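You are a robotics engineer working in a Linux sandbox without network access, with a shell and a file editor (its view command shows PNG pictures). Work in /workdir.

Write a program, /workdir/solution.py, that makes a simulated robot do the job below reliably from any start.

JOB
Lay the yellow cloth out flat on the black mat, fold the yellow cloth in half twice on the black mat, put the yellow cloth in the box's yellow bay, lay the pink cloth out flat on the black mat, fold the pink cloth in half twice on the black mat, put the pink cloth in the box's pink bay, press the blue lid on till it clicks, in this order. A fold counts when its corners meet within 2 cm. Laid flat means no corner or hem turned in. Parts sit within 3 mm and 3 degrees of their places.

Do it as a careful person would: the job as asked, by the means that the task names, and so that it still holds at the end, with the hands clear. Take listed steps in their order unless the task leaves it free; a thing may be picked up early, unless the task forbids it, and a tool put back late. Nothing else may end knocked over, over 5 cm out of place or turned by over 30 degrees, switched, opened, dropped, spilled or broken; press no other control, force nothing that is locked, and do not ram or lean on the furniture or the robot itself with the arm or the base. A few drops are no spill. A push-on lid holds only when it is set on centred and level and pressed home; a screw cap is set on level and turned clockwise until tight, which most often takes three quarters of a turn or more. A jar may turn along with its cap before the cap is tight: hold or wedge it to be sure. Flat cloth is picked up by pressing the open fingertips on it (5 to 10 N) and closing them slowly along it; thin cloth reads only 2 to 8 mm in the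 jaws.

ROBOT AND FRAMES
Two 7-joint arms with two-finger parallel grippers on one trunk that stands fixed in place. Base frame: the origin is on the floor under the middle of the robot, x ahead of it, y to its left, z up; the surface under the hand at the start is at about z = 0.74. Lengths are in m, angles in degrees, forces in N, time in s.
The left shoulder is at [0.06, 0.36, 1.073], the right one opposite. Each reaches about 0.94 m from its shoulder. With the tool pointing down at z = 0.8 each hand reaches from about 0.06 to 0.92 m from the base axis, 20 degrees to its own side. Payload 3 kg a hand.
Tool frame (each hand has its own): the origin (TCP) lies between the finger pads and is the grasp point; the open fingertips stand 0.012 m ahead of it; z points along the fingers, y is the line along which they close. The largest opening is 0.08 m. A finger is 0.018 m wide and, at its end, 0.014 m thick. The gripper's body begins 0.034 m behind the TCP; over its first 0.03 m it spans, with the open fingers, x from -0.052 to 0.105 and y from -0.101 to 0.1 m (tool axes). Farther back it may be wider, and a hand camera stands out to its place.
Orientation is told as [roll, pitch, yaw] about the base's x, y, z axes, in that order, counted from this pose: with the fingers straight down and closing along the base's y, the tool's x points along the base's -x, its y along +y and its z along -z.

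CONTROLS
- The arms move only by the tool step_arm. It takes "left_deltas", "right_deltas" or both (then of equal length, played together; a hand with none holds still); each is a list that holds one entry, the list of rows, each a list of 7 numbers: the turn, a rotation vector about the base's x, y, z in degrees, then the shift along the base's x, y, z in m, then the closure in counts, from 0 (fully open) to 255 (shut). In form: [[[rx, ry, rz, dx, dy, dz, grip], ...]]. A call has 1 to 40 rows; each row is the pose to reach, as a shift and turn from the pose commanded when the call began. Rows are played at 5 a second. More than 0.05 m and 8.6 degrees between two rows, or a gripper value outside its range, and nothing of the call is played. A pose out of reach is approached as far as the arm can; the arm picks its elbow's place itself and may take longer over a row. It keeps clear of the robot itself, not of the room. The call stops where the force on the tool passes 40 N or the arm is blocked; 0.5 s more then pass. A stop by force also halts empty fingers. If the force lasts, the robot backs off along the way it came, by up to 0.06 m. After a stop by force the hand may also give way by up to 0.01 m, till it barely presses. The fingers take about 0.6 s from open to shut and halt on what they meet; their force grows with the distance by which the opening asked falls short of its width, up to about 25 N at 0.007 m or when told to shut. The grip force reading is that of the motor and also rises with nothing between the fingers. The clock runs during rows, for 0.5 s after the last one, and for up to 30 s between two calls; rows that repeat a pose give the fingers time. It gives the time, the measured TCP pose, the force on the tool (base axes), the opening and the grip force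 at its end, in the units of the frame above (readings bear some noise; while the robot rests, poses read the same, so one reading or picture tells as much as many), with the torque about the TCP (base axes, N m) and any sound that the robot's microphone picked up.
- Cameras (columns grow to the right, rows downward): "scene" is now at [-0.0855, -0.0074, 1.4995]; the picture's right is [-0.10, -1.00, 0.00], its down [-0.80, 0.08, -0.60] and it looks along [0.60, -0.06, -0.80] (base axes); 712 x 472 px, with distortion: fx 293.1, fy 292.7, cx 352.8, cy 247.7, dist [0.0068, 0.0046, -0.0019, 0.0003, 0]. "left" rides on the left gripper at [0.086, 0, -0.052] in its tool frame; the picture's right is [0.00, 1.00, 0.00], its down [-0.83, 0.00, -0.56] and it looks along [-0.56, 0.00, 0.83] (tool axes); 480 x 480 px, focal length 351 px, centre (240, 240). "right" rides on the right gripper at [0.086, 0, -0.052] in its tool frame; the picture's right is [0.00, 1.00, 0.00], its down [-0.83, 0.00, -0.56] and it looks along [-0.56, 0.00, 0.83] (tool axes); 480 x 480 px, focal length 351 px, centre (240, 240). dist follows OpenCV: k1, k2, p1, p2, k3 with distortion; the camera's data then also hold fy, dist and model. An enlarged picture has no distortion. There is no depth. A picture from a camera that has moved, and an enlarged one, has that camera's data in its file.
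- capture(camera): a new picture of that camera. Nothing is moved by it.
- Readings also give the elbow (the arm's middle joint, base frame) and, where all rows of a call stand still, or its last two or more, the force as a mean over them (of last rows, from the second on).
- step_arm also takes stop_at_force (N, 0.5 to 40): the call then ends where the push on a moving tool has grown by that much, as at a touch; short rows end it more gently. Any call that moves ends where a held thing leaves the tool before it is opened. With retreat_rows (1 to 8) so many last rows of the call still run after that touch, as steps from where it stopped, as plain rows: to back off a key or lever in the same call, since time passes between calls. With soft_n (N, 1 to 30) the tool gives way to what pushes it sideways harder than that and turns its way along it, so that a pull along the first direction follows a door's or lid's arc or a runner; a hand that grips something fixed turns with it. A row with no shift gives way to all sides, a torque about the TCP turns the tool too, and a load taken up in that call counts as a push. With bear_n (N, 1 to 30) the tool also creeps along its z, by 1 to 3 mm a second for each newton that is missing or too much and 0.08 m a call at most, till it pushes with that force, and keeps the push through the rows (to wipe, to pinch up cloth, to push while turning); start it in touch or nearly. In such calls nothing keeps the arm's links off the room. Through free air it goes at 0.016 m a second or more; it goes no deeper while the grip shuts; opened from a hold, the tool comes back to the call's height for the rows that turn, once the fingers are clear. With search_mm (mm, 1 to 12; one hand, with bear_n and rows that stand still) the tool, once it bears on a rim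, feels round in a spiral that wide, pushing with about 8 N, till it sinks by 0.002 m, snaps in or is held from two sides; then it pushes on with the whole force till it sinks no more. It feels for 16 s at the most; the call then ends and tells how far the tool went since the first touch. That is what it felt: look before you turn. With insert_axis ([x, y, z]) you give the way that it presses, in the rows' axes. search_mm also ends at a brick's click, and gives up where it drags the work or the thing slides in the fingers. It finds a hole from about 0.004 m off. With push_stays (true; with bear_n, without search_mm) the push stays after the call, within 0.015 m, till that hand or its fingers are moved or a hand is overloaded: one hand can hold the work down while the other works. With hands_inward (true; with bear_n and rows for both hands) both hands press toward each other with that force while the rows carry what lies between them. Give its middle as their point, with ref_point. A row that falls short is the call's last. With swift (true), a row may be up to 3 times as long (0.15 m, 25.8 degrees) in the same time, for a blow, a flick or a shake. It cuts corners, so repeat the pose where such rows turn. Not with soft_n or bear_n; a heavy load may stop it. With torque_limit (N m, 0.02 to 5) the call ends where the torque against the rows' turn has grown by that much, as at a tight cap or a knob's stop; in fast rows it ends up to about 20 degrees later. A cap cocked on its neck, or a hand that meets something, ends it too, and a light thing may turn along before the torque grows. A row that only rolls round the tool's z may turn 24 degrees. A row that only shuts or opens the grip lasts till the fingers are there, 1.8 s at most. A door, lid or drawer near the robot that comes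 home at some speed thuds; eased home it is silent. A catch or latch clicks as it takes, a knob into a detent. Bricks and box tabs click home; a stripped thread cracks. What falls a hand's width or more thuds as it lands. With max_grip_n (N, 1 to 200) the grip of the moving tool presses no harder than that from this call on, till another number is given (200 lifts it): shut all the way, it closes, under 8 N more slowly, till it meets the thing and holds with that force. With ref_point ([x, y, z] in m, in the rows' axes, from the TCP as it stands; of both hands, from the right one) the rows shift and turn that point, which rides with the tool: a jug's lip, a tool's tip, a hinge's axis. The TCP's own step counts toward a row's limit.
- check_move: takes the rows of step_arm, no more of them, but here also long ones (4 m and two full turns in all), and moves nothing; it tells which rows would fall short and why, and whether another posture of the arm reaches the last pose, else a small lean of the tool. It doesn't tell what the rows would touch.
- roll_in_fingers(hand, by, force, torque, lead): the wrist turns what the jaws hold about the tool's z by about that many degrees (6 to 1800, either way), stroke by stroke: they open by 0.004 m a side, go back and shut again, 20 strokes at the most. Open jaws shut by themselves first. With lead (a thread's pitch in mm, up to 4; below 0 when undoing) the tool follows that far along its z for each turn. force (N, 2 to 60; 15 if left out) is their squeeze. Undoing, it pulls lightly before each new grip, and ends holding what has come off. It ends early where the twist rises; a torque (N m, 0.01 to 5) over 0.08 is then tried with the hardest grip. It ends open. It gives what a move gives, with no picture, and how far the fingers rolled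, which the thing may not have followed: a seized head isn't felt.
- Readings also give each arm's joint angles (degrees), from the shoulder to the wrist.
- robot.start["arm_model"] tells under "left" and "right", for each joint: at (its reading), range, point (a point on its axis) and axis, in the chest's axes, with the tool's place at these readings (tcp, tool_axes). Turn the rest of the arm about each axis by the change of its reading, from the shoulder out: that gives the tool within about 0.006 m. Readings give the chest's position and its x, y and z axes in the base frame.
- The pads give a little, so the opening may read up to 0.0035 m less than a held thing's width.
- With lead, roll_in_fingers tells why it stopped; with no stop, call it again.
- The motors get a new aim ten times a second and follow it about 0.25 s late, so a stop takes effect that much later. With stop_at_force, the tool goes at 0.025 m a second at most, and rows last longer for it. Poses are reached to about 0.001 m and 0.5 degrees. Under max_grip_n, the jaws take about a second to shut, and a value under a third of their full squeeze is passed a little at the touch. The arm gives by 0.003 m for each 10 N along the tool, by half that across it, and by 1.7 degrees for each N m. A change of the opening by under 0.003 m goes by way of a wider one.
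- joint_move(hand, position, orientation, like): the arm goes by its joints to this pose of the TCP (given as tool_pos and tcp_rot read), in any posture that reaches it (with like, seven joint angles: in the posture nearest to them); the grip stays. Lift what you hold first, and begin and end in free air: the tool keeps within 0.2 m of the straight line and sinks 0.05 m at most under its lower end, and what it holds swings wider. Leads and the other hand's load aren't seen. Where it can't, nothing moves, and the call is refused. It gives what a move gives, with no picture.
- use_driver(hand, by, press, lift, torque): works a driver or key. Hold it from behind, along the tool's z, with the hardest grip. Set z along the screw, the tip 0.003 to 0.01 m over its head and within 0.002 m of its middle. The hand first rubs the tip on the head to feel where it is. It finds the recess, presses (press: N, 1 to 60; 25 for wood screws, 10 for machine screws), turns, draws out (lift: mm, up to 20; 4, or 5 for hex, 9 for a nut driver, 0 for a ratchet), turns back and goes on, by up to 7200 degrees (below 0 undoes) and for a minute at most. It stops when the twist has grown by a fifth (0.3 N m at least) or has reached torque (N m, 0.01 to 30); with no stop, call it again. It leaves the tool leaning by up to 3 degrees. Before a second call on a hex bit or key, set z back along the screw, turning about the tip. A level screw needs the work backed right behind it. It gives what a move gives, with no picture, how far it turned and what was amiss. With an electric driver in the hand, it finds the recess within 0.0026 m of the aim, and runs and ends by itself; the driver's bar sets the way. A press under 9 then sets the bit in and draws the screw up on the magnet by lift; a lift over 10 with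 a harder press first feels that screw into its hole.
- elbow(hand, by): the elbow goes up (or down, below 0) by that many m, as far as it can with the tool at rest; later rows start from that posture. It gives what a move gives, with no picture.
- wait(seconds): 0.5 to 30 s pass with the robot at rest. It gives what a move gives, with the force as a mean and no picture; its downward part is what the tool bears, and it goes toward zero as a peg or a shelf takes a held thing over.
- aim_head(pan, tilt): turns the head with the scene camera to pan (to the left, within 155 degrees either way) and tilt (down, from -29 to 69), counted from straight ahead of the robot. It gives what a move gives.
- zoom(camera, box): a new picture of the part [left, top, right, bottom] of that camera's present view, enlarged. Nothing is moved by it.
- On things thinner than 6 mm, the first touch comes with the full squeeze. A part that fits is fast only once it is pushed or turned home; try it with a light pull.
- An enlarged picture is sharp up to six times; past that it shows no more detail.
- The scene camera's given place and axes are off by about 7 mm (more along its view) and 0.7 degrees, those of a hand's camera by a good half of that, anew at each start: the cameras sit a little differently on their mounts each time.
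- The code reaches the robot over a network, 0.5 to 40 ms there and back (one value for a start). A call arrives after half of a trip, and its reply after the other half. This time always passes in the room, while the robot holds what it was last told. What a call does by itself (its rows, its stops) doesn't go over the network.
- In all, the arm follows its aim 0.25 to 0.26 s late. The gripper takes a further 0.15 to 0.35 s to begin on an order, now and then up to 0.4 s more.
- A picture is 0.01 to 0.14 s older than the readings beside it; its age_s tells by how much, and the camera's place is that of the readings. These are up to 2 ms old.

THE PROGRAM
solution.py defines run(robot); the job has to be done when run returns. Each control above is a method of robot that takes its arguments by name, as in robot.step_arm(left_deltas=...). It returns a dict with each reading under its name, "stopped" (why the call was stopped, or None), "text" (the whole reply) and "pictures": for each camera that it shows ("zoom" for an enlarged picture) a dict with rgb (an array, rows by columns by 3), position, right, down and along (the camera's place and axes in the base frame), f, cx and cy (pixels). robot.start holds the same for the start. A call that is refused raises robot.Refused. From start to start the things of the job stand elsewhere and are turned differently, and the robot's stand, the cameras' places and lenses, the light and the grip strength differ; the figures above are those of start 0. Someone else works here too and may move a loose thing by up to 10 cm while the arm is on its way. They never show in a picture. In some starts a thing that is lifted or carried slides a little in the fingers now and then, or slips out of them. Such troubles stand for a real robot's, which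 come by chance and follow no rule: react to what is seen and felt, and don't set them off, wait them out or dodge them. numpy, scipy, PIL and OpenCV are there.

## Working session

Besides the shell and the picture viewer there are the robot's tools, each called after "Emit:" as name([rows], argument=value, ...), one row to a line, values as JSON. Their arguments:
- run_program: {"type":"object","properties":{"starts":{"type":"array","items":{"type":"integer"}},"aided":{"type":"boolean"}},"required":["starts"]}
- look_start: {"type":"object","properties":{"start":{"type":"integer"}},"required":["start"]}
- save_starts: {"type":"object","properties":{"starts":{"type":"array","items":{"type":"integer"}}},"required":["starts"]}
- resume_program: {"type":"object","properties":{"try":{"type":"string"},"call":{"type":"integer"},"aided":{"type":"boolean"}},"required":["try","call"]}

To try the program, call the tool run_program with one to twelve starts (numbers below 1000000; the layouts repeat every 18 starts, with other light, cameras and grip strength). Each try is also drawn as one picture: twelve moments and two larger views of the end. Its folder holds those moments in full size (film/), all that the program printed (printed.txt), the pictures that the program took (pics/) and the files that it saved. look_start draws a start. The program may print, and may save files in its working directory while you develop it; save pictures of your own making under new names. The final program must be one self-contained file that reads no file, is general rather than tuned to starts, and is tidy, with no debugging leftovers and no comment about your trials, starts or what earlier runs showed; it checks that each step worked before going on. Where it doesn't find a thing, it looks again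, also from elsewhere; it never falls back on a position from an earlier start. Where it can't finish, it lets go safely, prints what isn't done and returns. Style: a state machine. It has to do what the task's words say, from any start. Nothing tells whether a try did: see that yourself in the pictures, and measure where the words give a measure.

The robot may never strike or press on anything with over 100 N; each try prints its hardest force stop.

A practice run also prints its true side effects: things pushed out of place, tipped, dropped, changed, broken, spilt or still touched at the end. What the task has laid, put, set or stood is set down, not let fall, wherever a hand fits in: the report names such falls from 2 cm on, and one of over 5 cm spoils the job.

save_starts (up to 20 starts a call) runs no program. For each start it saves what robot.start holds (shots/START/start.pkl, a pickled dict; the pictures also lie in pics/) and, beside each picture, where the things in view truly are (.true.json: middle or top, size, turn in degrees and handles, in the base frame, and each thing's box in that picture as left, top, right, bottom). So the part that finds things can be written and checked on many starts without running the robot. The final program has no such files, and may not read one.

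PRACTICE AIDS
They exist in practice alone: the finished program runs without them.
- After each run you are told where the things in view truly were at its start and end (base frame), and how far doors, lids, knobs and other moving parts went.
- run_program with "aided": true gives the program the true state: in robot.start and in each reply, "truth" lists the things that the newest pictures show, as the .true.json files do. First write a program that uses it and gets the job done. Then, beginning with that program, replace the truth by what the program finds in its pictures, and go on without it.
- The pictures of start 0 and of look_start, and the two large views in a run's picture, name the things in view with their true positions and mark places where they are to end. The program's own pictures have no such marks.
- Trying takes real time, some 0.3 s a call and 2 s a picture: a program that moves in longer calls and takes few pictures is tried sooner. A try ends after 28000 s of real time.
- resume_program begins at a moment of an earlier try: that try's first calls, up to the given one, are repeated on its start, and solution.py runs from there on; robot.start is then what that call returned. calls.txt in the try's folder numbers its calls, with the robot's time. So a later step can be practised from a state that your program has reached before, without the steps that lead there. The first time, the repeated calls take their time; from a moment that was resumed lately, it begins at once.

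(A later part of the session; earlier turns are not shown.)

```bash
cd /workdir/dev; cat p5_hands.py
```

```text
# ---------------------------------------------------------------- getting about and looking

class Explorer:
    """Moves through free air and finds the things of the job."""

    def __init__(self, robot):
        self.robot = robot
        self.arms, self.eyes = Arms(robot), Eyes(robot)
        self.table = None

    def go_to(self, goals, rest=0):
        """Move through free air; a hand without a goal stands aside."""
        arms = self.arms
        low = {h: arms.shifted(h, dz=max(0.835 - arms.aim[h][2], 0.0)) for h in HANDS}
        goals = {h: goals[h] if h in goals else parked(h) for h in HANDS}
        if max(dist(goals[h][:3], arms.aim[h][:3]) + dist(goals[h][3:], arms.aim[h][3:]) / 300 for h in HANDS) > 0.006:
            rise = [low] if min(arms.aim[h][2] for h in HANDS) < 0.82 else []
            arms.travel(ways_of(rise + route(low, goals)), rest)

    def limber_up(self, hands):
        """Stand aside and bring these arms back to a roomy posture."""
        for hand in hands:
            self.go_to({})
            self.arms.resume_posture(hand)

    def pictures_from(self, stance):
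        """The hand cameras' views from these poses, with the fingers open."""
        self.arms.gap = {h: OPEN for h in HANDS}
        self.go_to(stance, rest=2)
        return [self.eyes.capture(hand) for hand in stance]

    def look_down(self, place, z, yaw=0.0):
        """The right hand's view of a place from high above it."""
        eye = np.array([*place, z + 0.36])
        return self.pictures_from({"right": vantage("right", eye, [*place, z], wrap(yaw, 180))})[0]

    def views_around(self):
        """Views of the table from ever new places."""
        self.go_to({}, rest=2)
        yield self.eyes.capture("scene")
        for x, y in itertools.product((0.5, 0.75), (0.35, 0.0, -0.35)):
            hand = "left" if y >= 0 else "right"
            eye = np.array([x - 0.05, y + SIDE[hand] * 0.08, 1.2])
            yield self.pictures_from({hand: vantage(hand, eye, [x, y, TABLE_Z])})[0]
        self.go_to({})
        for pan in (30, -30, 0):
            self.robot.aim_head(pan=pan, tilt=52)
            yield self.eyes.capture("scene")

    def search(self, name, spot, inspect, hint=None):
        """What `inspect` makes of the hinted place, or else of a place that `spot` finds in a wider view."""
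        guesses = itertools.chain([hint], map(spot, self.views_around()))
        for guess in guesses:
            found = None if guess is None else inspect(guess)
            if found is not None:
                return found
        raise Mishap(f"the {name} is not in sight")

    def find_mat(self):
        """The mat, measured from five places that also calibrate the cameras."""
        def inspect(mat):
            (x, y), target = mat.centre, [*mat.centre, MAT_Z]
            self.go_to({})
            views = [self.eyes.zoom_on(self.eyes.capture("scene"), with_height(mat.corners(0.04), MAT_Z))]
            views += self.pictures_from({h: aimed([min(x - 0.02, 0.58), y + SIDE[h] * 0.26, MAT_Z + 0.36], target,
                                                  -SIDE[h] * 90) for h in HANDS})
            views += self.pictures_from(side_by_side(mat.centre))
            return calibrate(self.eyes, views, mat)

        return self.search("black mat", spot_mat, inspect)

    def find_box(self, hint=None):
        def inspect(guess):
            view = self.look_down(guess.centre, RIM_Z, guess.yaw)
            guess = spot_box(view)
            if guess is None:
                return None
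            fine = self.eyes.zoom_on(view, with_height(guess.corners(0.02), RIM_Z))
            trace("save", "box", dict(whole=view, fine=fine))  # DEV
            return measure_box(fine, guess)

        return self.search("box", spot_box, inspect, hint)

    def find_lid(self, hint=None):
        def inspect(guess):
            view = self.look_down(guess.centre, LID_SIGHT_Z, guess.yaw)
            guess = spot_lid(view)
            trace("save", "lid", dict(whole=view))  # DEV
            return guess and measure_lid(view, guess)

        return self.search("lid", spot_lid, inspect, hint)

    def find_cloth(self, colour, hint=None):
        sight = self.search(f"{colour} cloth", lambda view: spot_cloth(view, colour),
                            lambda place: self.look_at(colour, place), hint)
        self.table.clutter = sight.clutter()
        return sight

    def look_at(self, colour, place):
        """The cloth near a place, seen from two sides; None if it is not wholly in view."""
        aside = place[1] - self.table.mat.centre[1]
        if abs(aside) < 0.15:
            stances = [side_by_side(place)]
        else:
            hand = "left" if aside > 0 else "right"
            stances = [{hand: vantage(hand, np.array([place[0], place[1] + dy, MAT_Z + 0.34]), [*place, MAT_Z])}
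                       for dy in (-0.1, 0.1)]
        views = []
        for stance in stances:
            for whole in self.pictures_from(stance):
                mask = cloth_mask(whole, colour, (whole.eye[2] - MAT_Z) / whole.focal[0])
                if mask is None or mask.sum() < 2000 or mask.sum() > mask[2:-2, 2:-2].sum():
                    return None
                views.append(self.eyes.sharpen(whole, mask))
        trace("save", "sight", dict(views=views, colour=colour, mat=self.table.mat, box=self.table.box))  # DEV
        return Sight(views, colour)

    def look_at_packet(self, colour, place, ground, tail):
        """The layers of a folded cloth whose hems point about toward the heading `tail`."""
        view = self.look_down(place, ground)
        fine = self.eyes.zoom_on(view, with_height(Rectangle(place, tail, (0.16, 0.16)).corners(0.012), ground))
        packet = Packet(fine, colour, place, ground, tail)
        trace("save", "packet", dict(fine=fine, colour=colour, place=place, ground=ground, tail=tail))  # DEV
        trace("img", "layers", draw_packet(fine, packet, ground)); trace("layers", packet.lag, packet.lead, packet.spread)  # DEV
        return packet


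def side_by_side(place):
    """Poses from which both hands look at a place between them."""
    return {h: aimed([min(place[0], 0.52), place[1] + SIDE[h] * 0.14, MAT_Z + 0.38], [*place, MAT_Z]) for h in HANDS}


# ---------------------------------------------------------------- handling a cloth

CLOTH_GRIP_N = 9
PRESS_N = 5
FOLD_GAP = 0.037
END_REACH = 0.03
PACKET_REACH = 0.042
BOTH_LAYERS = 0.0045
LANDING_LEAN = 16
FIRST_FOLD_YAW = 50
SECOND_FOLD_YAW = -45
WAY_INTO_BAY = ((-0.13, 0.106), (-0.09, 0.096), (-0.06, 0.085), (-0.015, 0.06), (0.025, 0.045), (0.041, 0.028), (0.043, 0.012))
WAY_OUT_OF_BAY = ((0.055, 0.02), (0.056, 0.042), (0.08, 0.046), (0.08, 0.1))


class ClothHandler(Explorer):
    """Pinches, spreads, folds and stows a cloth."""

    def set_jaws(self, gaps):
        self.arms.set_gap(gaps, max_grip_n=CLOTH_GRIP_N if self.holding() else 200)

    def holding(self):
        return [h for h in HANDS if self.arms.gap[h] == 0 and self.arms.width(h) > 0.001]

    # ---- taking hold and letting go

    def touch_down(self, hands, push=PRESS_N):
        arms = self.arms
        for _ in range(4):
            arms.play({h: [arms.aim[h]] * 3 for h in hands}, bear_n=push)
            if all(arms.force(h)[2] > push / 3 for h in hands):
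                return

    def set_fingertips(self, poses, push=PRESS_N):
        self.arms.move({h: [drawn_back(p, d) for d in (0.024, 0.012, 0.005)] for h, p in poses.items()})
        self.touch_down(poses, push)

    def work_jaws(self, hands, gap, push=PRESS_N, squeeze=CLOTH_GRIP_N):
        """Close or open the fingers while their tips press on the cloth."""
        arms = self.arms
        for _ in range(4):
            if arms.play({h: [arms.aim[h]] for h in hands}, {h: [gap] for h in hands}, bear_n=push, max_grip_n=squeeze):
                break

    def work_jaws_along(self, hand, gap, shift, push=PRESS_N):
        """The same, in step with a shift of the hand; the jaws, which lag, get their orders one row early."""
        arms, first = self.arms, self.arms.width(hand)
        shares = np.linspace(0, 1, max(round(abs(gap - first) / 0.005), 1) + 1)
        arms.play({hand: [arms.shifted(hand, *(shift * share)) for share in shares]},
                  {hand: [first + (gap - first) * share for share in (*shares[1:], 1.0)]}, bear_n=push, max_grip_n=200)

    def close_on_cloth(self, hands):
        """Close the pressed fingertips along the cloth, and lift a little to feel what stays in them."""
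        arms = self.arms
        self.work_jaws(hands, 0.0)
        trace("widths", [arms.width(h) for h in hands])  # DEV
        thick = [h for h in hands if arms.width(h) > 0.006]
        if thick:
            arms.play({h: [arms.aim[h]] * 5 for h in thick}, bear_n=2, max_grip_n=2 * CLOTH_GRIP_N)
            trace("widths+", [arms.width(h) for h in hands])  # DEV
        lifted = {h: arms.shifted(h, dz=0.014) for h in hands}
        arms.move(lifted, rest=2) or arms.move(lifted, rest=2)
        trace("lifted", [arms.width(h) for h in hands])  # DEV

    def pinch(self, poses, gaps, deeper):
        """Pinch the cloth up at these poses; a hand that comes up empty tries once more, shifted by `deeper`."""
        arms = self.arms
        self.set_jaws(gaps)
        self.go_to({h: above(p, 0.075) for h, p in poses.items()})
        self.set_fingertips(poses)
        self.close_on_cloth(poses)
        empty = [h for h in poses if h not in self.holding()]
        if empty:
            again = {h: poses[h] + [*deeper[h], 0, 0, 0, 0] for h in empty}
            arms.move({h: above(again[h], 0.04) for h in empty})
            self.set_jaws({h: gaps[h] + 0.008 for h in empty})
            self.set_fingertips(again)
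            self.close_on_cloth(empty)
        if any(h not in self.holding() for h in poses):
            raise Mishap("a pinch came up empty")

    def carry(self, stages, **options):
        """Move through these stages with the cloth in hand."""
        arms, hands = self.arms, list(stages[0])
        for _ in range(3):
            done = arms.move(ways_of(stages), **options)
            if any(h not in self.holding() for h in hands):
                raise Mishap("the cloth slipped from a hand")
            if done:
                return
            stages = stages[int(np.argmin([dist(s[hands[0]][:3], arms.aim[hands[0]][:3]) for s in stages])):]
        raise Mishap(arms.reply["stopped"] or "a pose was out of reach")

    def lift_off(self, hands):
        arms = self.arms
        arms.move({h: [arms.shifted(h, dz=0.015), arms.shifted(h, dz=0.08)] for h in hands})

    def release(self, hands, gap=0.036):
        self.arms.set_gap({h: gap for h in hands})
        self.lift_off(hands)

    def put_down(self):
        """After a mishap: lay whatever cloth is still held on the mat, let go and rise."""
        arms, hands = self.arms, self.holding()
        if hands and max(arms.aim[h][2] for h in hands) > PINCH_Z + 0.03:
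            for h in set(HANDS) - set(hands):
                arms.move({h: [arms.shifted(h, dz=0.05), parked(h)]})
            middle = np.mean([arms.aim[h][:2] for h in hands], 0)
            way = unit(np.mean([SHOULDER[h][:2] for h in hands], 0) - self.table.mat.centre)
            top = 1.09 if len(hands) == 1 else 1.0
            for place, z in ((middle, top), (self.table.mat.centre - 0.18 * way, top),
                             (self.table.mat.centre + 0.13 * way, PINCH_Z + 0.008)):
                shift = place - np.mean([arms.aim[h][:2] for h in hands], 0)
                stage = {h: within_reach(h, pose(arms.aim[h][:2] + shift, z, arms.aim[h][5])) for h in hands}
                arms.move(stage) or arms.move(stage)
        arms.set_gap({h: max(arms.gap[h], 0.036) for h in HANDS})
        arms.move({h: arms.shifted(h, dz=max(0.86 - arms.aim[h][2], 0.0)) for h in HANDS})

    # ---- laying flat

    def shake(self, hands, heights):
        arms = self.arms
        arms.play({h: [arms.shifted(h, dz=dz) for dz in heights] for h in hands}, swift=True)

    def drag(self, hand, grip, tip):
        """Lift the cloth by one tip and trail it across the mat."""
        _, hang, laid = self.table.plan_trail(hand, grip.yaw, tip.out)
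        self.pinch({hand: pose(grip.xy, PINCH_Z, grip.yaw)}, {hand: grip.gap}, {hand: -0.012 * tip.out})
        lifted = within_reach(hand, pose(grip.xy * 0.8 + hang[:2] * 0.2, 1.05, grip.yaw))
        self.carry([{hand: lifted}, {hand: hang}], step=0.07, turn=16, swift=True)
        self.shake([hand], (0.07, -0.03, 0.07, -0.03, 0.07, 0, 0, 0))
        self.carry([{hand: above(laid, 0.008)}, {hand: laid}])
        self.release([hand])

    def stretch(self, pair, limit=0.31):
        """Draw the hands apart till the cloth is taut between them."""
        arms = self.arms
        line = arms.aim["left"][:3] - arms.aim["right"][:3]
        grow = unit(line) * (limit - np.linalg.norm(line)) / 2
        arms.move({h: arms.shifted(h, *(SIDE[h] * grow)) for h in HANDS}, step=0.01, stop_at_force=1.5)
        pair.span = dist(arms.aim["left"][:2], arms.aim["right"][:2]) - 0.003
        trace("span", pair.span)  # DEV
        if len(self.holding()) < 2:
            raise Mishap("the cloth slipped from a hand")

    def spread(self, pair, way, body, gentle):
        """Lift the cloth by two tips, stretch it, shake it out and trail it along the mat."""
        table, grips, yaw = self.table, pair.grips, self.table.mat.yaw
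        forward = way * direction(yaw)
        end = table.landing_for(pair, way)
        self.pinch(pair.pinches(), {h: grips[h].gap for h in HANDS},
                   {h: 0.01 * unit(body - grips[h].xy) for h in HANDS})
        pair.span -= 0.003
        self.carry(pair.swing(end - TRAIL * forward, yaw, (0.1, 0.27)))
        self.stretch(pair)
        wider = table.landing_for(pair, way)
        end = table.mat.at([0.03 * way, 0.03]) if wider is None else wider
        if not gentle:
            self.carry([pair.at(end - TRAIL * forward, yaw, 0.27)])
            self.shake(HANDS, (0.06, -0.02, 0.06, -0.02, 0.04, 0, 0))
        last = [pair.at(end + forward * ahead, yaw, height) for ahead, height in ((0.012, 0.038), (0.0, 0.012))]
        self.carry([pair.at(end - TRAIL * forward, yaw, 0.245),
                    *({h: leaned(p, forward, LANDING_LEAN) for h, p in stage.items()} for stage in last)])
        self.release(HANDS)

    def slide(self, first, last, gap=0.0, push=4):
        """Press the fingertips on the cloth and draw it along."""
        arms = self.arms
        self.set_jaws({h: gap for h in first})
        self.go_to({h: above(p, 0.06) for h, p in first.items()})
        self.set_fingertips(first, push)
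        for _ in range(3):
            if arms.move({h: above(p, arms.aim[h][2] - p[2]) for h, p in last.items()}, step=0.008, bear_n=push):
                break
        self.lift_off(first)

    def part_fingers(self, hand, p, shift, gap):
        """Press the shut fingertips on the cloth and open them along it, while the hand shifts."""
        self.set_jaws({hand: 0.0})
        self.go_to({hand: above(p, 0.06)})
        self.set_fingertips({hand: p})
        self.work_jaws_along(hand, gap, shift)
        self.lift_off([hand])

    # ---- folding

    def fold_square(self, sight):
        """Lift the flat cloth by its middle line so that its halves hang, and trail them down on the mat.

        The strip comes to lie aslant, with its open side to the left.
        """
        arms, half, ridge = self.arms, CLOTH_SIZE / 2, FOLD_GAP / 2
        left, right = sight.side_middles(0)
        across = unit(left - right)
        pair = Pair({"left": Grip(left - across * 0.012), "right": Grip(right + across * 0.012)})
        self.pinch(pair.pinches(), {h: FOLD_GAP for h in HANDS}, {h: -0.004 * SIDE[h] * across for h in HANDS})
        forward, top = -direction(FIRST_FOLD_YAW), half - ridge + 0.032
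        end = self.table.mat.centre + [0, 0.004] + forward * (half / 2 - ridge + 0.011)
        self.carry([pair.at(pair.centre, pair.yaw, top)], step=0.03)
        self.carry(pair.swing(end - forward * (top + 0.04), FIRST_FOLD_YAW, (top, top))[1:], rest=3)
        self.carry([pair.at(end - forward * short, FIRST_FOLD_YAW, height)
                    for short, height in ((0.015, 0.028), (0.002, 0.016), (0.0, 0.008))], step=0.025)
        arms.set_gap({h: 0.024 for h in HANDS})
        arms.move({h: [arms.shifted(h, *(forward * ahead), up)
                       for ahead, up in ((ridge - 0.011, 0.01), (ridge - 0.002, 0.03), (ridge, 0.08))] for h in HANDS})

    def scoop(self, point, out, reach):
        """Hold layered cloth down with one finger while the other sweeps in under its edge; the thickness taken."""
        arms, gap, push = self.arms, reach + 0.007, 6
        p = leaned(pose(point + out * (gap / 2 - reach), PINCH_Z + 0.002, wrap(heading(out) + 90, 180)), -out, 3.5)
        self.set_jaws({"right": gap})
        self.go_to({"right": above(p, 0.07)})
        self.set_fingertips({"right": p}, push)
        self.work_jaws_along("right", 0.012, -out * (gap - 0.008) / 2, push)
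        self.work_jaws(["right"], 0.0, push, 2 * CLOTH_GRIP_N)
        trace("scooped", arms.width("right")); trace("own", self, "right")  # DEV
        return arms.width("right") if "right" in self.holding() else 0.0

    def fold_strip(self, sight):
        """Carry the strip's end that lies toward the box over to its other end."""
        arms, strip = self.arms, Rectangle.around(sight.edge, SECOND_FOLD_YAW)
        out = strip.axes[0]
        near, far = (edge_toward(sight.edge, strip.centre, sense * out) for sense in (1, -1))
        radius, yaw = dist(near, far) / 2 - END_REACH, wrap(heading(out) + 90, 180)

        def over(along, height, lean):
            return leaned(pose((near + far) / 2 - out * along, PINCH_Z + height, yaw), -out, lean)

        if self.scoop(near, out, END_REACH) < BOTH_LAYERS:
            arms.move({"right": arms.shifted("right", *(out * 0.8 * END_REACH), 0.012)})
            self.release(["right"], 0.04)
            raise Mishap("the strip's lower layer was not taken along")
        arc = ((0.012 - radius, 0.022), (-0.4 * radius, 0.045), (0.0, 0.05), (0.6 * radius, 0.04), (radius + 0.002, 0.016))
        self.carry([{"right": over(along, height, 4)} for along, height in arc], step=0.02)
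        arms.set_gap({"right": 0.045})
        arms.move({"right": [over(radius + along, height, 8)
                             for along, height in ((0.035, 0.018), (0.06, 0.022), (0.065, 0.08))]}, step=0.015)

    def nudge_corner(self, packet):
        """Draw the packet's top layer taut toward its loose corner; the light touch slips once it is."""
        out = unit(packet.axes.sum(0))
        start, yaw = packet.corner - 0.04 * out, wrap(heading(out), 180, -45)
        self.slide(*({"left": above(trailing(place, yaw, out, SLIDE_LEAN), 0.005)}
                     for place in (start, start + 0.012 * out)), push=2.5)

    def shift_layers(self, packet):
        """Stroke the packet's upper half the way that brings the corners together."""
        shift = unit(packet.wanted_shift) * min(np.linalg.norm(packet.wanted_shift) - 0.002, 0.04)
        start = packet.centre + 0.015 * (packet.axes[1] - packet.axes[0])
        z, yaw = packet.z + TIP, wrap(heading(packet.axes[1]), 180)
        self.slide(*({"right": pose(place, z, yaw)} for place in (start, start + shift)))

    # ---- stowing

    def stow(self, packet, bay):
        """Let the packet hang from its last fold, trail it over the box's wall into the bay, and lay the fold over."""
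        arms, out, course = self.arms, -packet.axes[0], unit(bay.axes[1] * (bay.axes[1] @ (bay.centre - packet.centre)))
        if not self.scoop(edge_toward(packet.edge, packet.centre, out), out, PACKET_REACH):
            raise Mishap("the packet's edge was missed")
        held = arms.aim["right"]
        yaw = held[5] + wrap(heading(course) - heading(out))

        def over_bay(path):
            return [pose(bay.centre + course * along, FLOOR_Z + TIP + height, yaw) for along, height in path]

        rise = [pose(held[:2] - out * back, PINCH_Z + height, held[5]) for back, height in ((0.01, 0.05), (0.03, 0.108))]
        self.carry([{"right": p} for p in rise + over_bay(WAY_INTO_BAY[:1])], step=0.025, rest=3)
        self.carry([{"right": p} for p in over_bay(WAY_INTO_BAY[1:])], step=0.025)
        arms.set_gap({"right": 0.02})
        arms.move({"right": over_bay(WAY_OUT_OF_BAY)}, step=0.015)

    def fetch(self, sight):
        """Pinch the cloth up wherever there is room for the fingers, and bring it to the mat."""
        arms, box = self.arms, self.table.box
        inside = -np.min([bay_of(box, colour).outside(sight.cells) for colour in BAY_PLACE], 0)
        room = np.maximum(box.outside(sight.cells), inside)
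        depth = sight.grid.read(ndimage.distance_transform_edt(sight.cover), sight.cells) * sight.grid.cell
        place = sight.cells[np.argmax(np.minimum(room, 0.045) * 3 + np.minimum(depth, 0.04))]
        hand = "left" if place[1] > self.table.mat.centre[1] else "right"
        p = within_reach(hand, pose(place, PINCH_Z, wrap(box.yaw, 180)))
        self.set_jaws({hand: PINCH_GAP})
        self.go_to({hand: above(p, 0.1)})
        arms.move({hand: above(p, -0.004)}, step=0.02, stop_at_force=3)
        self.touch_down([hand])
        self.close_on_cloth([hand])
        if hand not in self.holding():
            raise Mishap("a pinch came up empty")
        self.carry([{hand: within_reach(hand, pose(place, 1.09, p[5]))}])
        self.put_down()


# ---------------------------------------------------------------- handling the lid

HANDLE_GAP = 0.06
HANDLE_WIDTH = (0.015, 0.026)
CARRY_Z = 0.82
PLUG_SIZE = np.array([0.341, 0.167])
LID_PRESS_N = 30


class LidHandler(Explorer):
    """Takes the lid by its handle and presses it on the box."""

    def holds_lid(self):
        return self.arms.gap["right"] == 0 and HANDLE_WIDTH[0] < self.arms.width("right") < HANDLE_WIDTH[1]

    def take_lid(self, lid):
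        """Feel for the lid's top on both sides of its handle, and grip the handle just above it."""
        arms, grasp = self.arms, drawn_back(lid, TIP)
        arms.set_gap({"right": HANDLE_GAP}, max_grip_n=200)
        self.go_to({"right": drawn_back(grasp, 0.12)}, rest=2)
        if not still_there(self.eyes.capture("right"), lid):
            raise Mishap("the lid has been moved")
        arms.go({"right": drawn_back(grasp, 0.04)})
        if not arms.move({"right": drawn_back(grasp, 0.009)}, step=0.01, stop_at_force=3):
            raise Mishap("the fingers met something above the lid")
        arms.move({"right": drawn_back(grasp, -0.008)}, step=0.002, stop_at_force=3)
        arms.move({"right": drawn_back(arms.aim["right"], 0.003)})
        arms.play({"right": [arms.aim["right"]] * 3}, {"right": [0.0] * 3})
        if not self.holds_lid():
            raise Mishap("the lid's handle was missed")

    def carry_lid(self, way, **options):
        done = self.arms.move({"right": way}, **options)
        if not self.holds_lid():
            raise Mishap("the lid slipped from the hand")
        return done

    def bring_lid(self, place, yaw):
        """Carry the lid level, just over the height of the box's rim, to a place."""
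        now = self.arms.aim["right"]
        self.carry_lid(pose(now, max(CARRY_Z, now[2] + 0.01), now[5]), step=0.02, rest=1)
        self.carry_lid(pose(place, CARRY_Z, yaw), step=0.03, rest=2)

    def lower_lid(self, depth, push):
        """Lower the lid till it touches; the hand's height there."""
        if self.carry_lid(self.arms.shifted("right", dz=-depth), step=0.003, stop_at_force=push):
            raise Mishap("the lid met nothing to rest on")
        return self.arms.measured("right")[2]

    def seat_lid(self):
        """Dip one corner of the lid's plug into the box, draw it up to the end wall and the side wall, and level it."""
        box = Rectangle(self.table.box.centre, wrap(self.table.box.yaw, 180), BOX_SIZE)
        clear, past = 0.007, 0.004
        self.bring_lid(box.at([-clear, clear]), box.yaw)
        on_rim = self.lower_lid(0.022, 6)

        def tipped(along, across, pitch, roll, depth=0.004):
            drop = np.sin(np.radians([pitch, roll])) @ PLUG_SIZE / 2
            return pose(box.at([along, across]), on_rim + drop - depth, box.yaw, pitch, roll)

        self.carry_lid([tipped(-clear, clear, 0, 0, -0.005), tipped(-clear, clear, 1.5, 2.5, -0.001)])
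        for stage in ((-clear, clear, 1.5, 2.5), (past, clear, 1.5, 2.5), (past, clear, 0, 2.5), (past, -past, 0, 2.5),
                      (past, -past, 0, 0)):
            self.carry_lid(tipped(*stage), step=0.003, turn=0.6, stop_at_force=10)
            trace("@", stage, self.arms.force("right").round(), self.arms.reply["right_moment"], bool(self.arms.reply["stopped"]))  # DEV
        sunk = on_rim - self.lower_lid(0.008, 5)
        trace("@ rim", on_rim, "sunk", 1000 * sunk, self.arms.reply["right_moment"])  # DEV
        if sunk < 0.0035:
            raise Mishap("the lid found no seat")
        self.carry_lid(tipped(-0.001, 0.001, 0, 0, sunk - 0.001), step=0.003, stop_at_force=10)

    def press_home(self):
        """Push the lid down till it clicks; whether it did."""
        arms = self.arms
        for push in (LID_PRESS_N / 2, LID_PRESS_N, LID_PRESS_N):
            if not self.clicked():
                arms.play({"right": [arms.aim["right"]] * 4}, bear_n=push)
                trace("@ press", push, arms.force("right"), arms.measured("right")[2], arms.heard)  # DEV
        return self.clicked()

    def clicked(self):
        return "snap" in self.arms.heard or "click" in self.arms.heard

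    def leave_lid(self):
        arms = self.arms
        arms.set_gap({"right": HANDLE_GAP})
        arms.move({"right": arms.shifted("right", dz=0.06)})

    def press_on_handle(self):
        """Let the lid settle by itself, and push on its handle with the shut fingers; whether it clicked."""
        arms = self.arms
        self.leave_lid()
        arms.set_gap({"right": 0.0})
        arms.move({"right": arms.shifted("right", dz=-0.05)}, step=0.004, stop_at_force=4)
        return self.press_home()

    def lay_lid_aside(self):
        self.bring_lid(self.table.mat.centre, wrap(self.table.box.yaw, 180))
        self.carry_lid(self.arms.shifted("right", dz=-0.04))
        self.lower_lid(0.03, 4)
        self.leave_lid()


class Worker(ClothHandler, LidHandler):
    """All the robot's skills."""
```

```bash
cd /workdir/dev; cat p1_core.py; cat xk.py; cat e61.py
```

```text
"""Flatten, fold and box two cloths with a two-armed robot, then press the lid on."""
import collections
import copy
import functools
import itertools
import math

import cv2
import numpy as np
from scipy import ndimage, optimize
from scipy.spatial.transform import Rotation

HANDS = ("left", "right")
SIDE = {"left": 1.0, "right": -1.0}
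SHOULDER = {"left": np.array([0.06, 0.36, 1.073]), "right": np.array([0.06, -0.36, 1.073])}
TOOL_DOWN = np.diag([-1.0, 1.0, -1.0])
CAMERA_PLACE = np.array([0.086, 0.0, -0.052])
CAMERA_LEAN = math.atan2(0.56, 0.83)
TIP = 0.012
OPEN = 0.08
TABLE_Z = 0.74
MAT_Z = 0.742
MAT_SIZE = 0.33
CLOTH_SIZE = 0.258
BOX_SIZE = (0.35, 0.176)
RIM_Z = 0.78
FLOOR_Z = 0.744


# ---------------------------------------------------------------- geometry

def unit(v):
    v = np.asarray(v, float)
    return v / max(np.linalg.norm(v), 1e-12)


def dist(a, b):
    return float(np.linalg.norm(np.asarray(a, float) - np.asarray(b, float)))


def perp(v):
    return np.array([-v[1], v[0]])


def cross(a, b):
    return a[..., 0] * b[..., 1] - a[..., 1] * b[..., 0]


def heading(v):
    return math.degrees(math.atan2(v[1], v[0]))


def direction(degrees):
    return np.array([math.cos(math.radians(degrees)), math.sin(math.radians(degrees))])


def wrap(angle, period=360.0, about=0.0):
    """The angle, shifted by whole periods to lie nearest to `about`."""
    return (angle - about + period / 2) % period - period / 2 + about


def pose(xy, z, yaw=0.0, pitch=0.0, roll=0.0):
    """A tool pose as x, y, z, roll, pitch, yaw."""
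    return np.array([xy[0], xy[1], z, roll, pitch, yaw], float)


def tool_axes(p):
    return Rotation.from_euler("xyz", p[3:], degrees=True).as_matrix() @ TOOL_DOWN


def aimed(eye, target, yaw=0.0):
    """The tool pose that puts the hand camera at `eye`, looking at `target`."""
    d = Rotation.from_euler("z", -yaw, degrees=True).apply(unit(np.subtract(target, eye)))
    roll = math.asin(np.clip(d[1] / math.cos(CAMERA_LEAN), -1, 1))
    pitch = math.atan2(math.tan(CAMERA_LEAN), math.cos(roll)) - math.atan2(d[0], -d[2])
    p = pose(eye, eye[2], yaw, math.degrees(pitch), math.degrees(roll))
    p[:3] -= tool_axes(p) @ CAMERA_PLACE
    return p


def stretch_of_arm(hand, p):
    """Distance from the shoulder to the wrist at a tool pose; the arm is straight at 0.719 m."""
    z = tool_axes(p)[:, 2]
    flange = p[:3] - 0.207 * z
    back = SHOULDER[hand] - flange
    return dist(flange + 0.088 * unit(back - z * (back @ z)), SHOULDER[hand])


# ---------------------------------------------------------------- arms

class Mishap(Exception):
    """A step did not go as planned."""


class Arms:
    """Both arms, driven through absolute tool poses."""

    def __init__(self, robot):
        self.robot = robot
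        self.reply = robot.start
        self.aim = {h: np.zeros(6) for h in HANDS}
        self.gap = {}
        self.heard = ""
        for h in HANDS:
            self.aim[h] = self.measured(h)
            self.gap[h] = OPEN if self.width(h) > 0.07 else 0.0

    def measured(self, hand):
        p = np.array([*self.reply[hand + "_tool_pos"], *self.reply[hand + "_tcp_rot"]], float)
        p[5] = wrap(p[5], about=self.aim[hand][5])
        return p

    def force(self, hand):
        return np.array(self.reply[hand + "_contact_force"], float)

    def width(self, hand):
        return self.reply[hand + "_grip_width"]

    def _deltas(self, hand, poses, gaps):
        start = self.aim[hand]
        undo = tool_axes(start).T
        rows = []
        for p, gap in zip(poses, gaps):
            turn = Rotation.from_matrix(tool_axes(p) @ undo).as_rotvec(degrees=True)
            closure = int(round(255 * (1 - np.clip(gap / OPEN, 0, 1))))
            rows.append([*map(float, turn), *map(float, p[:3] - start[:3]), closure])
        return [rows]

    def play(self, rows, gaps=None, **options):
        """Play equally long lists of poses; False if the robot stopped short."""
        count = len(next(iter(rows.values())))
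        gaps = {h: (gaps or {}).get(h, [self.gap[h]] * count) for h in rows}
        first = 0
        while first < count:
            last = first + 1
            while (last < min(count, first + 40)
                   and all(abs(rows[h][last][5] - self.aim[h][5]) < 160 for h in rows)):
                last += 1
            deltas = {h + "_deltas": self._deltas(h, rows[h][first:last], gaps[h][first:last]) for h in rows}
            self.reply = self.robot.step_arm(**deltas, **options)
            stopped = bool(self.reply["stopped"])
            self.heard += str(self.reply.get("heard") or "")
            trace("step", self, options)  # DEV
            for h in rows:
                self.aim[h] = np.array(rows[h][last - 1], float)
                self.gap[h] = gaps[h][last - 1]
                found = self.measured(h)
                astray = dist(found[:3], self.aim[h][:3]) > 0.012 or np.abs(found - self.aim[h])[3:].max() > 4
                if stopped or astray or "bear_n" in options or "out of reach" in self.reply["text"]:
                    stopped |= astray and "out of reach" in self.reply["text"]
                    self.aim[h] = found
            if stopped:
                return False
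            first = last
        return True

    def rows_through(self, ways, step, turn):
        """Rows that lead the hands, in step with each other, through their way points."""
        rows = {h: [] for h in ways}
        at = {h: self.aim[h] for h in ways}
        for goals in zip(*ways.values()):
            goals = dict(zip(ways, goals))
            count = max(max(dist(goals[h][:3], at[h][:3]) / step, dist(goals[h][3:], at[h][3:]) / turn)
                        for h in ways)
            count = max(1, math.ceil(count))
            for h in ways:
                rows[h] += [at[h] + (goals[h] - at[h]) * (i + 1) / count for i in range(count)]
            at = goals
        return rows

    def move(self, ways, step=0.045, turn=8.0, rest=0, **options):
        ways = {h: np.atleast_2d(w) for h, w in ways.items()}
        rows = self.rows_through(ways, step, turn)
        return self.play({h: r + [r[-1]] * rest for h, r in rows.items()}, **options)

    def go(self, ways, **options):
        """A move that has to reach its end."""
        if not self.move(ways, **options):
            raise Mishap(self.reply["stopped"] or "a pose was out of reach")

    def travel(self, ways, rest=0):
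        """A quick move through free air."""
        self.go(ways, step=0.085, turn=16.0, rest=rest, swift=True)

    def cramped(self, hand):
        """Whether the elbow has wandered in toward the robot's middle."""
        return SIDE[hand] * self.reply[hand + "_elbow"][1] < 0.2

    def resume_posture(self, hand):
        """Keep the tool where it is and bring the arm's joints back near their first posture."""
        p = self.measured(hand)
        self.reply = self.robot.joint_move(hand=hand, position=p[:3].tolist(), orientation=p[3:].tolist(),
                                           like=list(self.robot.start[hand + "_joint angles"]))
        trace("step", self, "joint_move"); trace("joints", self.reply[hand + "_joint angles"])  # DEV
        self.aim[hand] = self.measured(hand)

    def shifted(self, hand, dx=0.0, dy=0.0, dz=0.0):
        return self.aim[hand] + [dx, dy, dz, 0, 0, 0]

    def set_gap(self, gaps, **options):
        return self.play({h: [self.aim[h]] for h in gaps}, {h: [g] for h, g in gaps.items()}, **options)


# ---------------------------------------------------------------- cameras

class View:
    """A picture together with its camera, corrected by the mount's calibrated error."""

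    def __init__(self, camera, picture, error):
        self.camera = camera
        self.rgb = np.ascontiguousarray(picture["rgb"], np.uint8)
        self.focal = np.array([picture["f"], picture.get("fy", picture["f"])], float)
        self.centre = np.array([picture["cx"], picture["cy"]], float) - 0.5
        self.lens = np.array(picture.get("dist", np.zeros(5)), float)
        self.given_eye = np.array(picture["position"], float)
        self.given_axes = np.column_stack([picture["right"], picture["down"], picture["along"]])
        self.correct(error)

    def correct(self, error):
        self.eye = self.given_eye + self.given_axes @ error[:3]
        self.axes = self.given_axes @ Rotation.from_rotvec(error[3:]).as_matrix()

    def pixels(self, points):
        local = (np.asarray(points, float) - self.eye) @ self.axes
        depth = np.maximum(local[..., 2], 1e-6)
        x, y = local[..., 0] / depth, local[..., 1] / depth
        if self.lens.any():
            k1, k2, p1, p2, k3 = self.lens
            r2 = np.minimum(x * x + y * y, 4.0)
            k = 1 + r2 * (k1 + r2 * (k2 + r2 * k3))
            x, y = (x * k + 2 * p1 * x * y + p2 * (r2 + 2 * x * x),
                    y * k + p1 * (r2 + 2 * y * y) + 2 * p2 * x * y)
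        return np.stack([x, y], -1) * self.focal + self.centre

    def on_plane(self, pixels, z):
        """Where the rays through these pixels meet the level plane at height z."""
        flat = (np.asarray(pixels, float).reshape(-1, 2) - self.centre) / self.focal
        if self.lens.any():
            flat = cv2.undistortPoints(flat[:, None], np.eye(3), self.lens)[:, 0]
        rays = np.column_stack([flat, np.ones(len(flat))]) @ self.axes.T
        return self.eye[:2] + rays[:, :2] * ((z - self.eye[2]) / rays[:, 2:])

    def sample(self, xy, z):
        """The colours seen at an array of points on the level plane at height z."""
        points = np.concatenate([xy, np.broadcast_to(z, xy.shape[:-1])[..., None]], -1)
        where = self.pixels(points).astype(np.float32)
        return cv2.remap(self.rgb, where[..., 0], where[..., 1], cv2.INTER_LINEAR)

    def from_above(self, grid, z, image=None):
        """The picture (or an image of its size) redrawn on a map of the level plane at height z."""
        image = self.rgb if image is None else image
        if self.lens.any():
            where = self.pixels(with_height(grid.points, z)).astype(np.float32)
            return cv2.remap(image, where[..., 0], where[..., 1], cv2.INTER_LINEAR)
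        to_world = np.column_stack([[0, -grid.cell, 0], [-grid.cell, 0, 0], [*grid.origin, z] - self.eye])
        lens = np.array([[self.focal[0], 0, self.centre[0]], [0, self.focal[1], self.centre[1]], [0, 0, 1]])
        return cv2.warpPerspective(image, lens @ self.axes.T @ to_world, (grid.size, grid.size),
                                   flags=cv2.INTER_LINEAR | cv2.WARP_INVERSE_MAP)

    def raised(self, xy, z_from, z_to):
        """Points seen on one level plane, moved along their rays to another."""
        return self.eye[:2] + (xy - self.eye[:2]) * (self.eye[2] - z_to) / (self.eye[2] - z_from)


class Grid:
    """A square map of the table: rows run toward the robot, columns to its right."""

    def __init__(self, centre, half, cell):
        self.cell = cell
        self.size = int(round(2 * half / cell))
        self.origin = np.asarray(centre[:2], float) + (self.size - 1) * cell / 2

    def points(self):
        return self.xy(np.stack(np.meshgrid(np.arange(self.size), np.arange(self.size)), -1))

    def cells(self, mask):
        return self.xy(np.argwhere(mask)[:, ::-1])

    def xy(self, pixels):
        return self.origin - np.asarray(pixels, float)[..., ::-1] * self.cell

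    def pixels(self, xy):
        return ((self.origin - np.asarray(xy, float)) / self.cell)[..., ::-1]

    def read(self, image, xy):
        at = np.clip(np.round(self.pixels(xy)).astype(int), 0, self.size - 1)
        return image[at[..., 1], at[..., 0]]

    def fill(self, polygon):
        image = np.zeros((self.size, self.size), np.uint8)
        cv2.fillPoly(image, [np.round(self.pixels(polygon) * 8).astype(np.int32)], 1, shift=3)
        return image > 0


class Eyes:
    """The three cameras and what is known of their mounting errors."""

    def __init__(self, robot):
        self.robot = robot
        self.error = {camera: np.zeros(6) for camera in ("scene", *HANDS)}

    def capture(self, camera):
        picture = self.robot.capture(camera=camera)["pictures"][camera]
        return View(camera, picture, self.error[camera])

    def zoom(self, camera, box):
        picture = self.robot.zoom(camera=camera, box=[float(b) for b in box])["pictures"]["zoom"]
        return View(camera, picture, self.error[camera])

    def zoom_on(self, whole, points):
        """An enlarged picture of the part of the view `whole` that holds these points."""
        height, width = whole.rgb.shape[:2]
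        pixels = whole.pixels(points)
        low, high = pixels.min(0), pixels.max(0)
        scale = float(np.clip(max((high - low) / [width, height]), 1 / 6, 1.0))
        size = np.array([width, height]) * scale
        corner = np.clip((low + high - size) / 2, 0, [width, height] - size)
        return self.zoom(whole.camera, [*corner, *(corner + size)])

    def sharpen(self, whole, mask, factor=3):
        """A hand camera's view at a finer scale, pieced together from enlargements of the masked part."""
        fine = copy.copy(whole)
        fine.rgb = cv2.resize(whole.rgb, None, fx=factor, fy=factor, interpolation=cv2.INTER_CUBIC)
        fine.focal, fine.centre = whole.focal * factor, (whole.centre + 0.5) * factor - 0.5
        size = len(mask) // factor
        wanted = cv2.dilate(mask.astype(np.uint8), disc(4)) > 0
        starts = []
        for used in (np.flatnonzero(wanted.any(0)), np.flatnonzero(wanted.any(1))):
            low, span = used[0], used[-1] + 1 - used[0]
            count = math.ceil(span / size)
            row = low + (span - count * size) // 2 + size * np.arange(count)
            starts.append(np.clip(row, 0, len(mask) - size))
        for left, top in itertools.product(*starts):
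            if mask[top:top + size, left:left + size].any():
                tile = self.zoom(whole.camera, [left, top, left + size, top + size])
                target = fine.rgb[top * factor:(top + size) * factor, left * factor:(left + size) * factor]
                piece = cv2.resize(tile.rgb, target.shape[1::-1]).astype(np.float32)
                target[:] = np.clip(piece * (target.mean((0, 1)) / piece.mean((0, 1))), 0, 255)
        return fine


class Rectangle:
    """A level rectangle: its middle, the heading of its first axis and its two side lengths."""

    def __init__(self, centre, yaw, size):
        self.centre = np.array(centre, float)
        self.yaw = float(yaw)
        self.size = np.array(size, float)

    @property
    def axes(self):
        return np.array([direction(self.yaw), direction(self.yaw + 90)])

    def at(self, local):
        return self.centre + np.asarray(local, float) @ self.axes

    def local(self, xy):
        return (np.asarray(xy, float) - self.centre) @ self.axes.T

    def corners(self, grow=0.0):
        return self.at(np.array([[1, 1], [-1, 1], [-1, -1], [1, -1]]) * (self.size / 2 + grow))

    def outside(self, xy):
        """How far points lie outside (below 0: inside) the rectangle."""
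        return (np.abs(self.local(xy)) - self.size / 2).max(-1)

    @staticmethod
    def around(points, yaw_near=0.0):
        """The smallest rectangle round the points, its first axis within 45 degrees of yaw_near."""
        angle = cv2.minAreaRect((np.asarray(points) * 1000).astype(np.float32))[2]
        box = Rectangle((0, 0), wrap(angle, 90, yaw_near), (0, 0))
        local = box.local(points)
        low, high = local.min(0), local.max(0)
        return Rectangle(box.at((low + high) / 2), box.yaw, high - low)


def with_height(xy, z):
    xy = np.asarray(xy, float)
    return np.concatenate([xy, np.full(xy.shape[:-1] + (1,), z)], -1)


def disc(radius):
    return cv2.getStructuringElement(cv2.MORPH_ELLIPSE, (2 * radius + 1, 2 * radius + 1))


def opened(mask, radius):
    return cv2.morphologyEx(mask.astype(np.uint8), cv2.MORPH_OPEN, disc(radius)) > 0


def closed(mask, radius):
    return cv2.morphologyEx(mask.astype(np.uint8), cv2.MORPH_CLOSE, disc(radius)) > 0


def blobs(mask, least=1):
    """The connected parts of a mask with at least so many pixels, the largest first."""
    count, labels, stats, _ = cv2.connectedComponentsWithStats(mask.astype(np.uint8))
    order = sorted(range(1, count), key=lambda i: -stats[i, cv2.CC_STAT_AREA])
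    return [labels == i for i in order if stats[i, cv2.CC_STAT_AREA] >= least]


def colour_mask(rgb, colour, fullness=1.0):
    hsv = cv2.cvtColor(cv2.GaussianBlur(rgb, (3, 3), 0), cv2.COLOR_RGB2HSV).astype(int)
    hue, saturation, value = hsv[..., 0] * 2, hsv[..., 1], hsv[..., 2]
    if colour == "yellow":
        return (hue > 32) & (hue < 72) & (saturation > 115 * fullness) & (value > 35)
    return ((hue > 310) | (hue < 12)) & (saturation > 62 * fullness) & (value > 45)


# ---------------------------------------------------------------- the mat and the calibration

def spot_mat(view):
    """The dark square on the table, or None."""
    grid = Grid((0.6, 0.0), 0.55, 0.003)
    rgb = view.from_above(grid, MAT_Z)
    value = rgb.max(2).astype(float)
    side = int(MAT_SIZE / grid.cell)
    inner = ndimage.uniform_filter(value, int(side * 0.85))
    rough = np.sqrt(np.maximum(ndimage.uniform_filter(value ** 2, int(side * 0.85)) - inner ** 2, 0))
    ring = (ndimage.uniform_filter(value, side + 16) * (side + 16) ** 2
            - ndimage.uniform_filter(value, side) * side ** 2) / ((side + 16) ** 2 - side ** 2)
    score = (ring - inner - rough) / (ring + 20)
    row, column = np.unravel_index(np.argmax(score), score.shape)
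    dark = opened(closed(value < (inner[row, column] + ring[row, column]) / 2, 1), 4)
    for blob in blobs(dark, side * side // 2):
        if blob[row, column]:
            mat = Rectangle.around(grid.points[blob])
            if np.abs(mat.size - MAT_SIZE).max() < 0.03:
                return Rectangle(mat.centre, mat.yaw, (MAT_SIZE, MAT_SIZE))
    return None


def border_line_pixels(view, line, reach):
    """Pixels on the light line printed along the mat's edge, with the side that each belongs to."""
    found, sides = [], []
    offsets = np.arange(-reach, reach, 0.00025)
    along = np.linspace(-0.9, 0.9, 25) * line.size[0] / 2
    dark = np.percentile(view.sample(Grid(line.centre, 0.14, 0.01).points, MAT_Z).min(2), 25)
    for side in range(4):
        out = direction(line.yaw + 90 * side)
        points = (line.centre + out * (line.size[0] / 2 + offsets)[None, :, None]
                  + perp(out) * along[:, None, None])
        profiles = np.mean([view.sample(points + perp(out) * s, MAT_Z).astype(float).min(2)
                            for s in (-0.002, 0.0, 0.002)], 0)
        profiles = ndimage.gaussian_filter1d(profiles, 2.0, axis=1)
        flanks = np.maximum(profiles[:, :-32], profiles[:, 32:])
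        ridge = (profiles[:, 16:-16] - flanks) * (flanks < 1.3 * dark + 10)
        for profile, strength, row in zip(profiles, ridge, points):
            k = int(np.argmax(strength)) + 16
            ground = max(profile[k - 16], profile[k + 16])
            if strength.max() > 0.25 * ground + 6:
                weight = np.maximum(profile[k - 12:k + 13] - (profile[k] + ground) / 2, 0)
                found.append(weight @ row[k - 12:k + 13] / weight.sum())
                sides.append(side)
    return view.pixels(with_height(np.reshape(found, (-1, 2)), MAT_Z)), np.array(sides, int)


def calibrate(eyes, views, mat):
    """Fit the cameras' mounting errors and the mat's place to its printed line in several views."""
    cameras = list(eyes.error)
    spread = np.concatenate([[0.007] * 3 + [0.012] * 3 if c == "scene" else [0.004] * 3 + [0.007] * 3
                             for c in cameras])

    def unpack(x):
        for view in views:
            k = 4 + 6 * cameras.index(view.camera)
            view.correct(x[k:k + 6])
        return Rectangle(x[:2], math.degrees(x[2]), (x[3], x[3]))

    def misfit(x, seen):
        line = unpack(x)
        outward = np.array([direction(line.yaw + 90 * side) for side in range(4)])
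        parts = [(((view.on_plane(pixels, MAT_Z) - line.centre) * outward[sides]).sum(1) - x[3] / 2) / 0.001
                 for view, (pixels, sides) in zip(views, seen) if len(sides)]
        return np.concatenate(parts + [x[4:] / spread])

    x = np.concatenate([mat.centre, [math.radians(mat.yaw), MAT_SIZE - 0.02], *eyes.error.values()])
    for reach in (0.055, 0.010):
        line = unpack(x)
        seen = [border_line_pixels(view, line, reach) for view in views]
        if sum(len(sides) for _, sides in seen) < 40 * len(views):
            return None
        x = optimize.least_squares(misfit, x, args=(seen,), loss="soft_l1", x_scale=0.001).x
    trace("calib", x, misfit(x, seen), [len(s) for _, s in seen])  # DEV
    line = unpack(x)
    for i, camera in enumerate(cameras):
        eyes.error[camera] = x[4 + 6 * i:10 + 6 * i]
    return Rectangle(line.centre, line.yaw, (MAT_SIZE, MAT_SIZE))
def tip_pic(w, h, c, out, n=""):
    side = perp(out) * np.sign(perp(out) @ (SHOULDER[h][:2] - c)); tgt = c - out * 0.015
    eye = np.array([*(tgt + side * 0.12 + out * 0.03), 0.89])
    v = w.pictures_from({h: vantage(h, eye, [*tgt, 0.746], wrap(heading(-side), 360, -SIDE[h] * 45))})[0]
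    z = w.eyes.zoom_on(v, with_height(Rectangle(tgt, 0, (0.05, 0.05)).corners(), 0.746)); _W[0] += 1
    _write("%02d_k%02d%s" % (_N[0], _W[0], n), z.rgb[::-1, ::-1])
def make_knot(w, h, c, out, reach=0.018, press=6, over=0.013):
    arms, gap = w.arms, reach + 0.009
    p = leaned(pose(c + out * (gap / 2 - reach), PINCH_Z + 0.001, wrap(heading(out) + 90, 180, -SIDE[h] * 45)), -out, 2)
    w.set_jaws({h: gap}); w.go_to({h: above(p, 0.07)}); w.set_fingertips({h: p}, 5)
    w.work_jaws_along(h, 0.008, -out * (gap - 0.008) / 2, 5)
    arms.move({h: [arms.shifted(h, dz=0.006), arms.shifted(h, *(-out * over), 0.006)]}, step=0.004)
    w.touch_down([h], press); w.lift_off([h])
def unfold(w, h, c, out, depth=0.0114, leans=(2.5, 4.5), push=4, iron=6, end=0.0, pic=True):
    arms = w.arms; lead = 2 * depth + 0.006; pin = c - out * (lead + 0.014); yaw = wrap(heading(out) + 90, 180, -SIDE[h] * 45)
    def at(g, lean, z): return leaned(pose(pin + out * g / 2, z + (g / 2 + 0.014) * math.sin(math.radians(lean)), yaw), out, lean)
    p = at(0, leans[0], PINCH_Z)
    w.set_jaws({h: 0.0}); w.go_to({h: above(p, 0.06)}); w.set_fingertips({h: p}, push)
    z = arms.measured(h)[2] - (p[2] - PINCH_Z)
    if pic: trace("own", w, h)
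    gaps = list(np.linspace(0, lead - end, 7))
    arms.play({h: [at(g, l, z) for g, l in zip(gaps, np.linspace(*leans, 7))]}, {h: gaps[1:] + gaps[-1:]}, bear_n=push, max_grip_n=200)
    print("@ swept", arms.width(h), arms.force(h).round(), bool(arms.reply["stopped"]))
    if pic: trace("own", w, h)
    z = arms.measured(h)[2] - (at(gaps[-1], leans[1], PINCH_Z)[2] - PINCH_Z)
    arms.play({h: [at(gaps[-1], l, z) for l in (2, 0, -1, -1)]}, bear_n=iron)
    w.lift_off([h])
def run(robot):
    job, w = resume(robot, S1, ["pink"]); arms = w.arms
    s = job.look(); print(is_flat(s)); cs = [t.xy for t in s.corners_by(0)]
    for k, h, kw in ((3, "right", dict(reach=0.014, over=0.010)), (1, "left", dict(reach=0.014, over=0.010)), (2, "right", dict(reach=0.013, over=0.010)), (0, "left", dict(reach=0.013, over=0.009))):
        c = cs[k]; out = unit(c - s.centre)
        try:
            make_knot(w, h, c, out, **kw); tip_pic(w, h, c, out, "c%d" % k)
            unfold(w, h, c, out); tip_pic(w, h, c, out, "c%d" % k)
        except Mishap as e: print("@", e)
    s = job.look(); trace("img", "flat", draw_sight(s))
```

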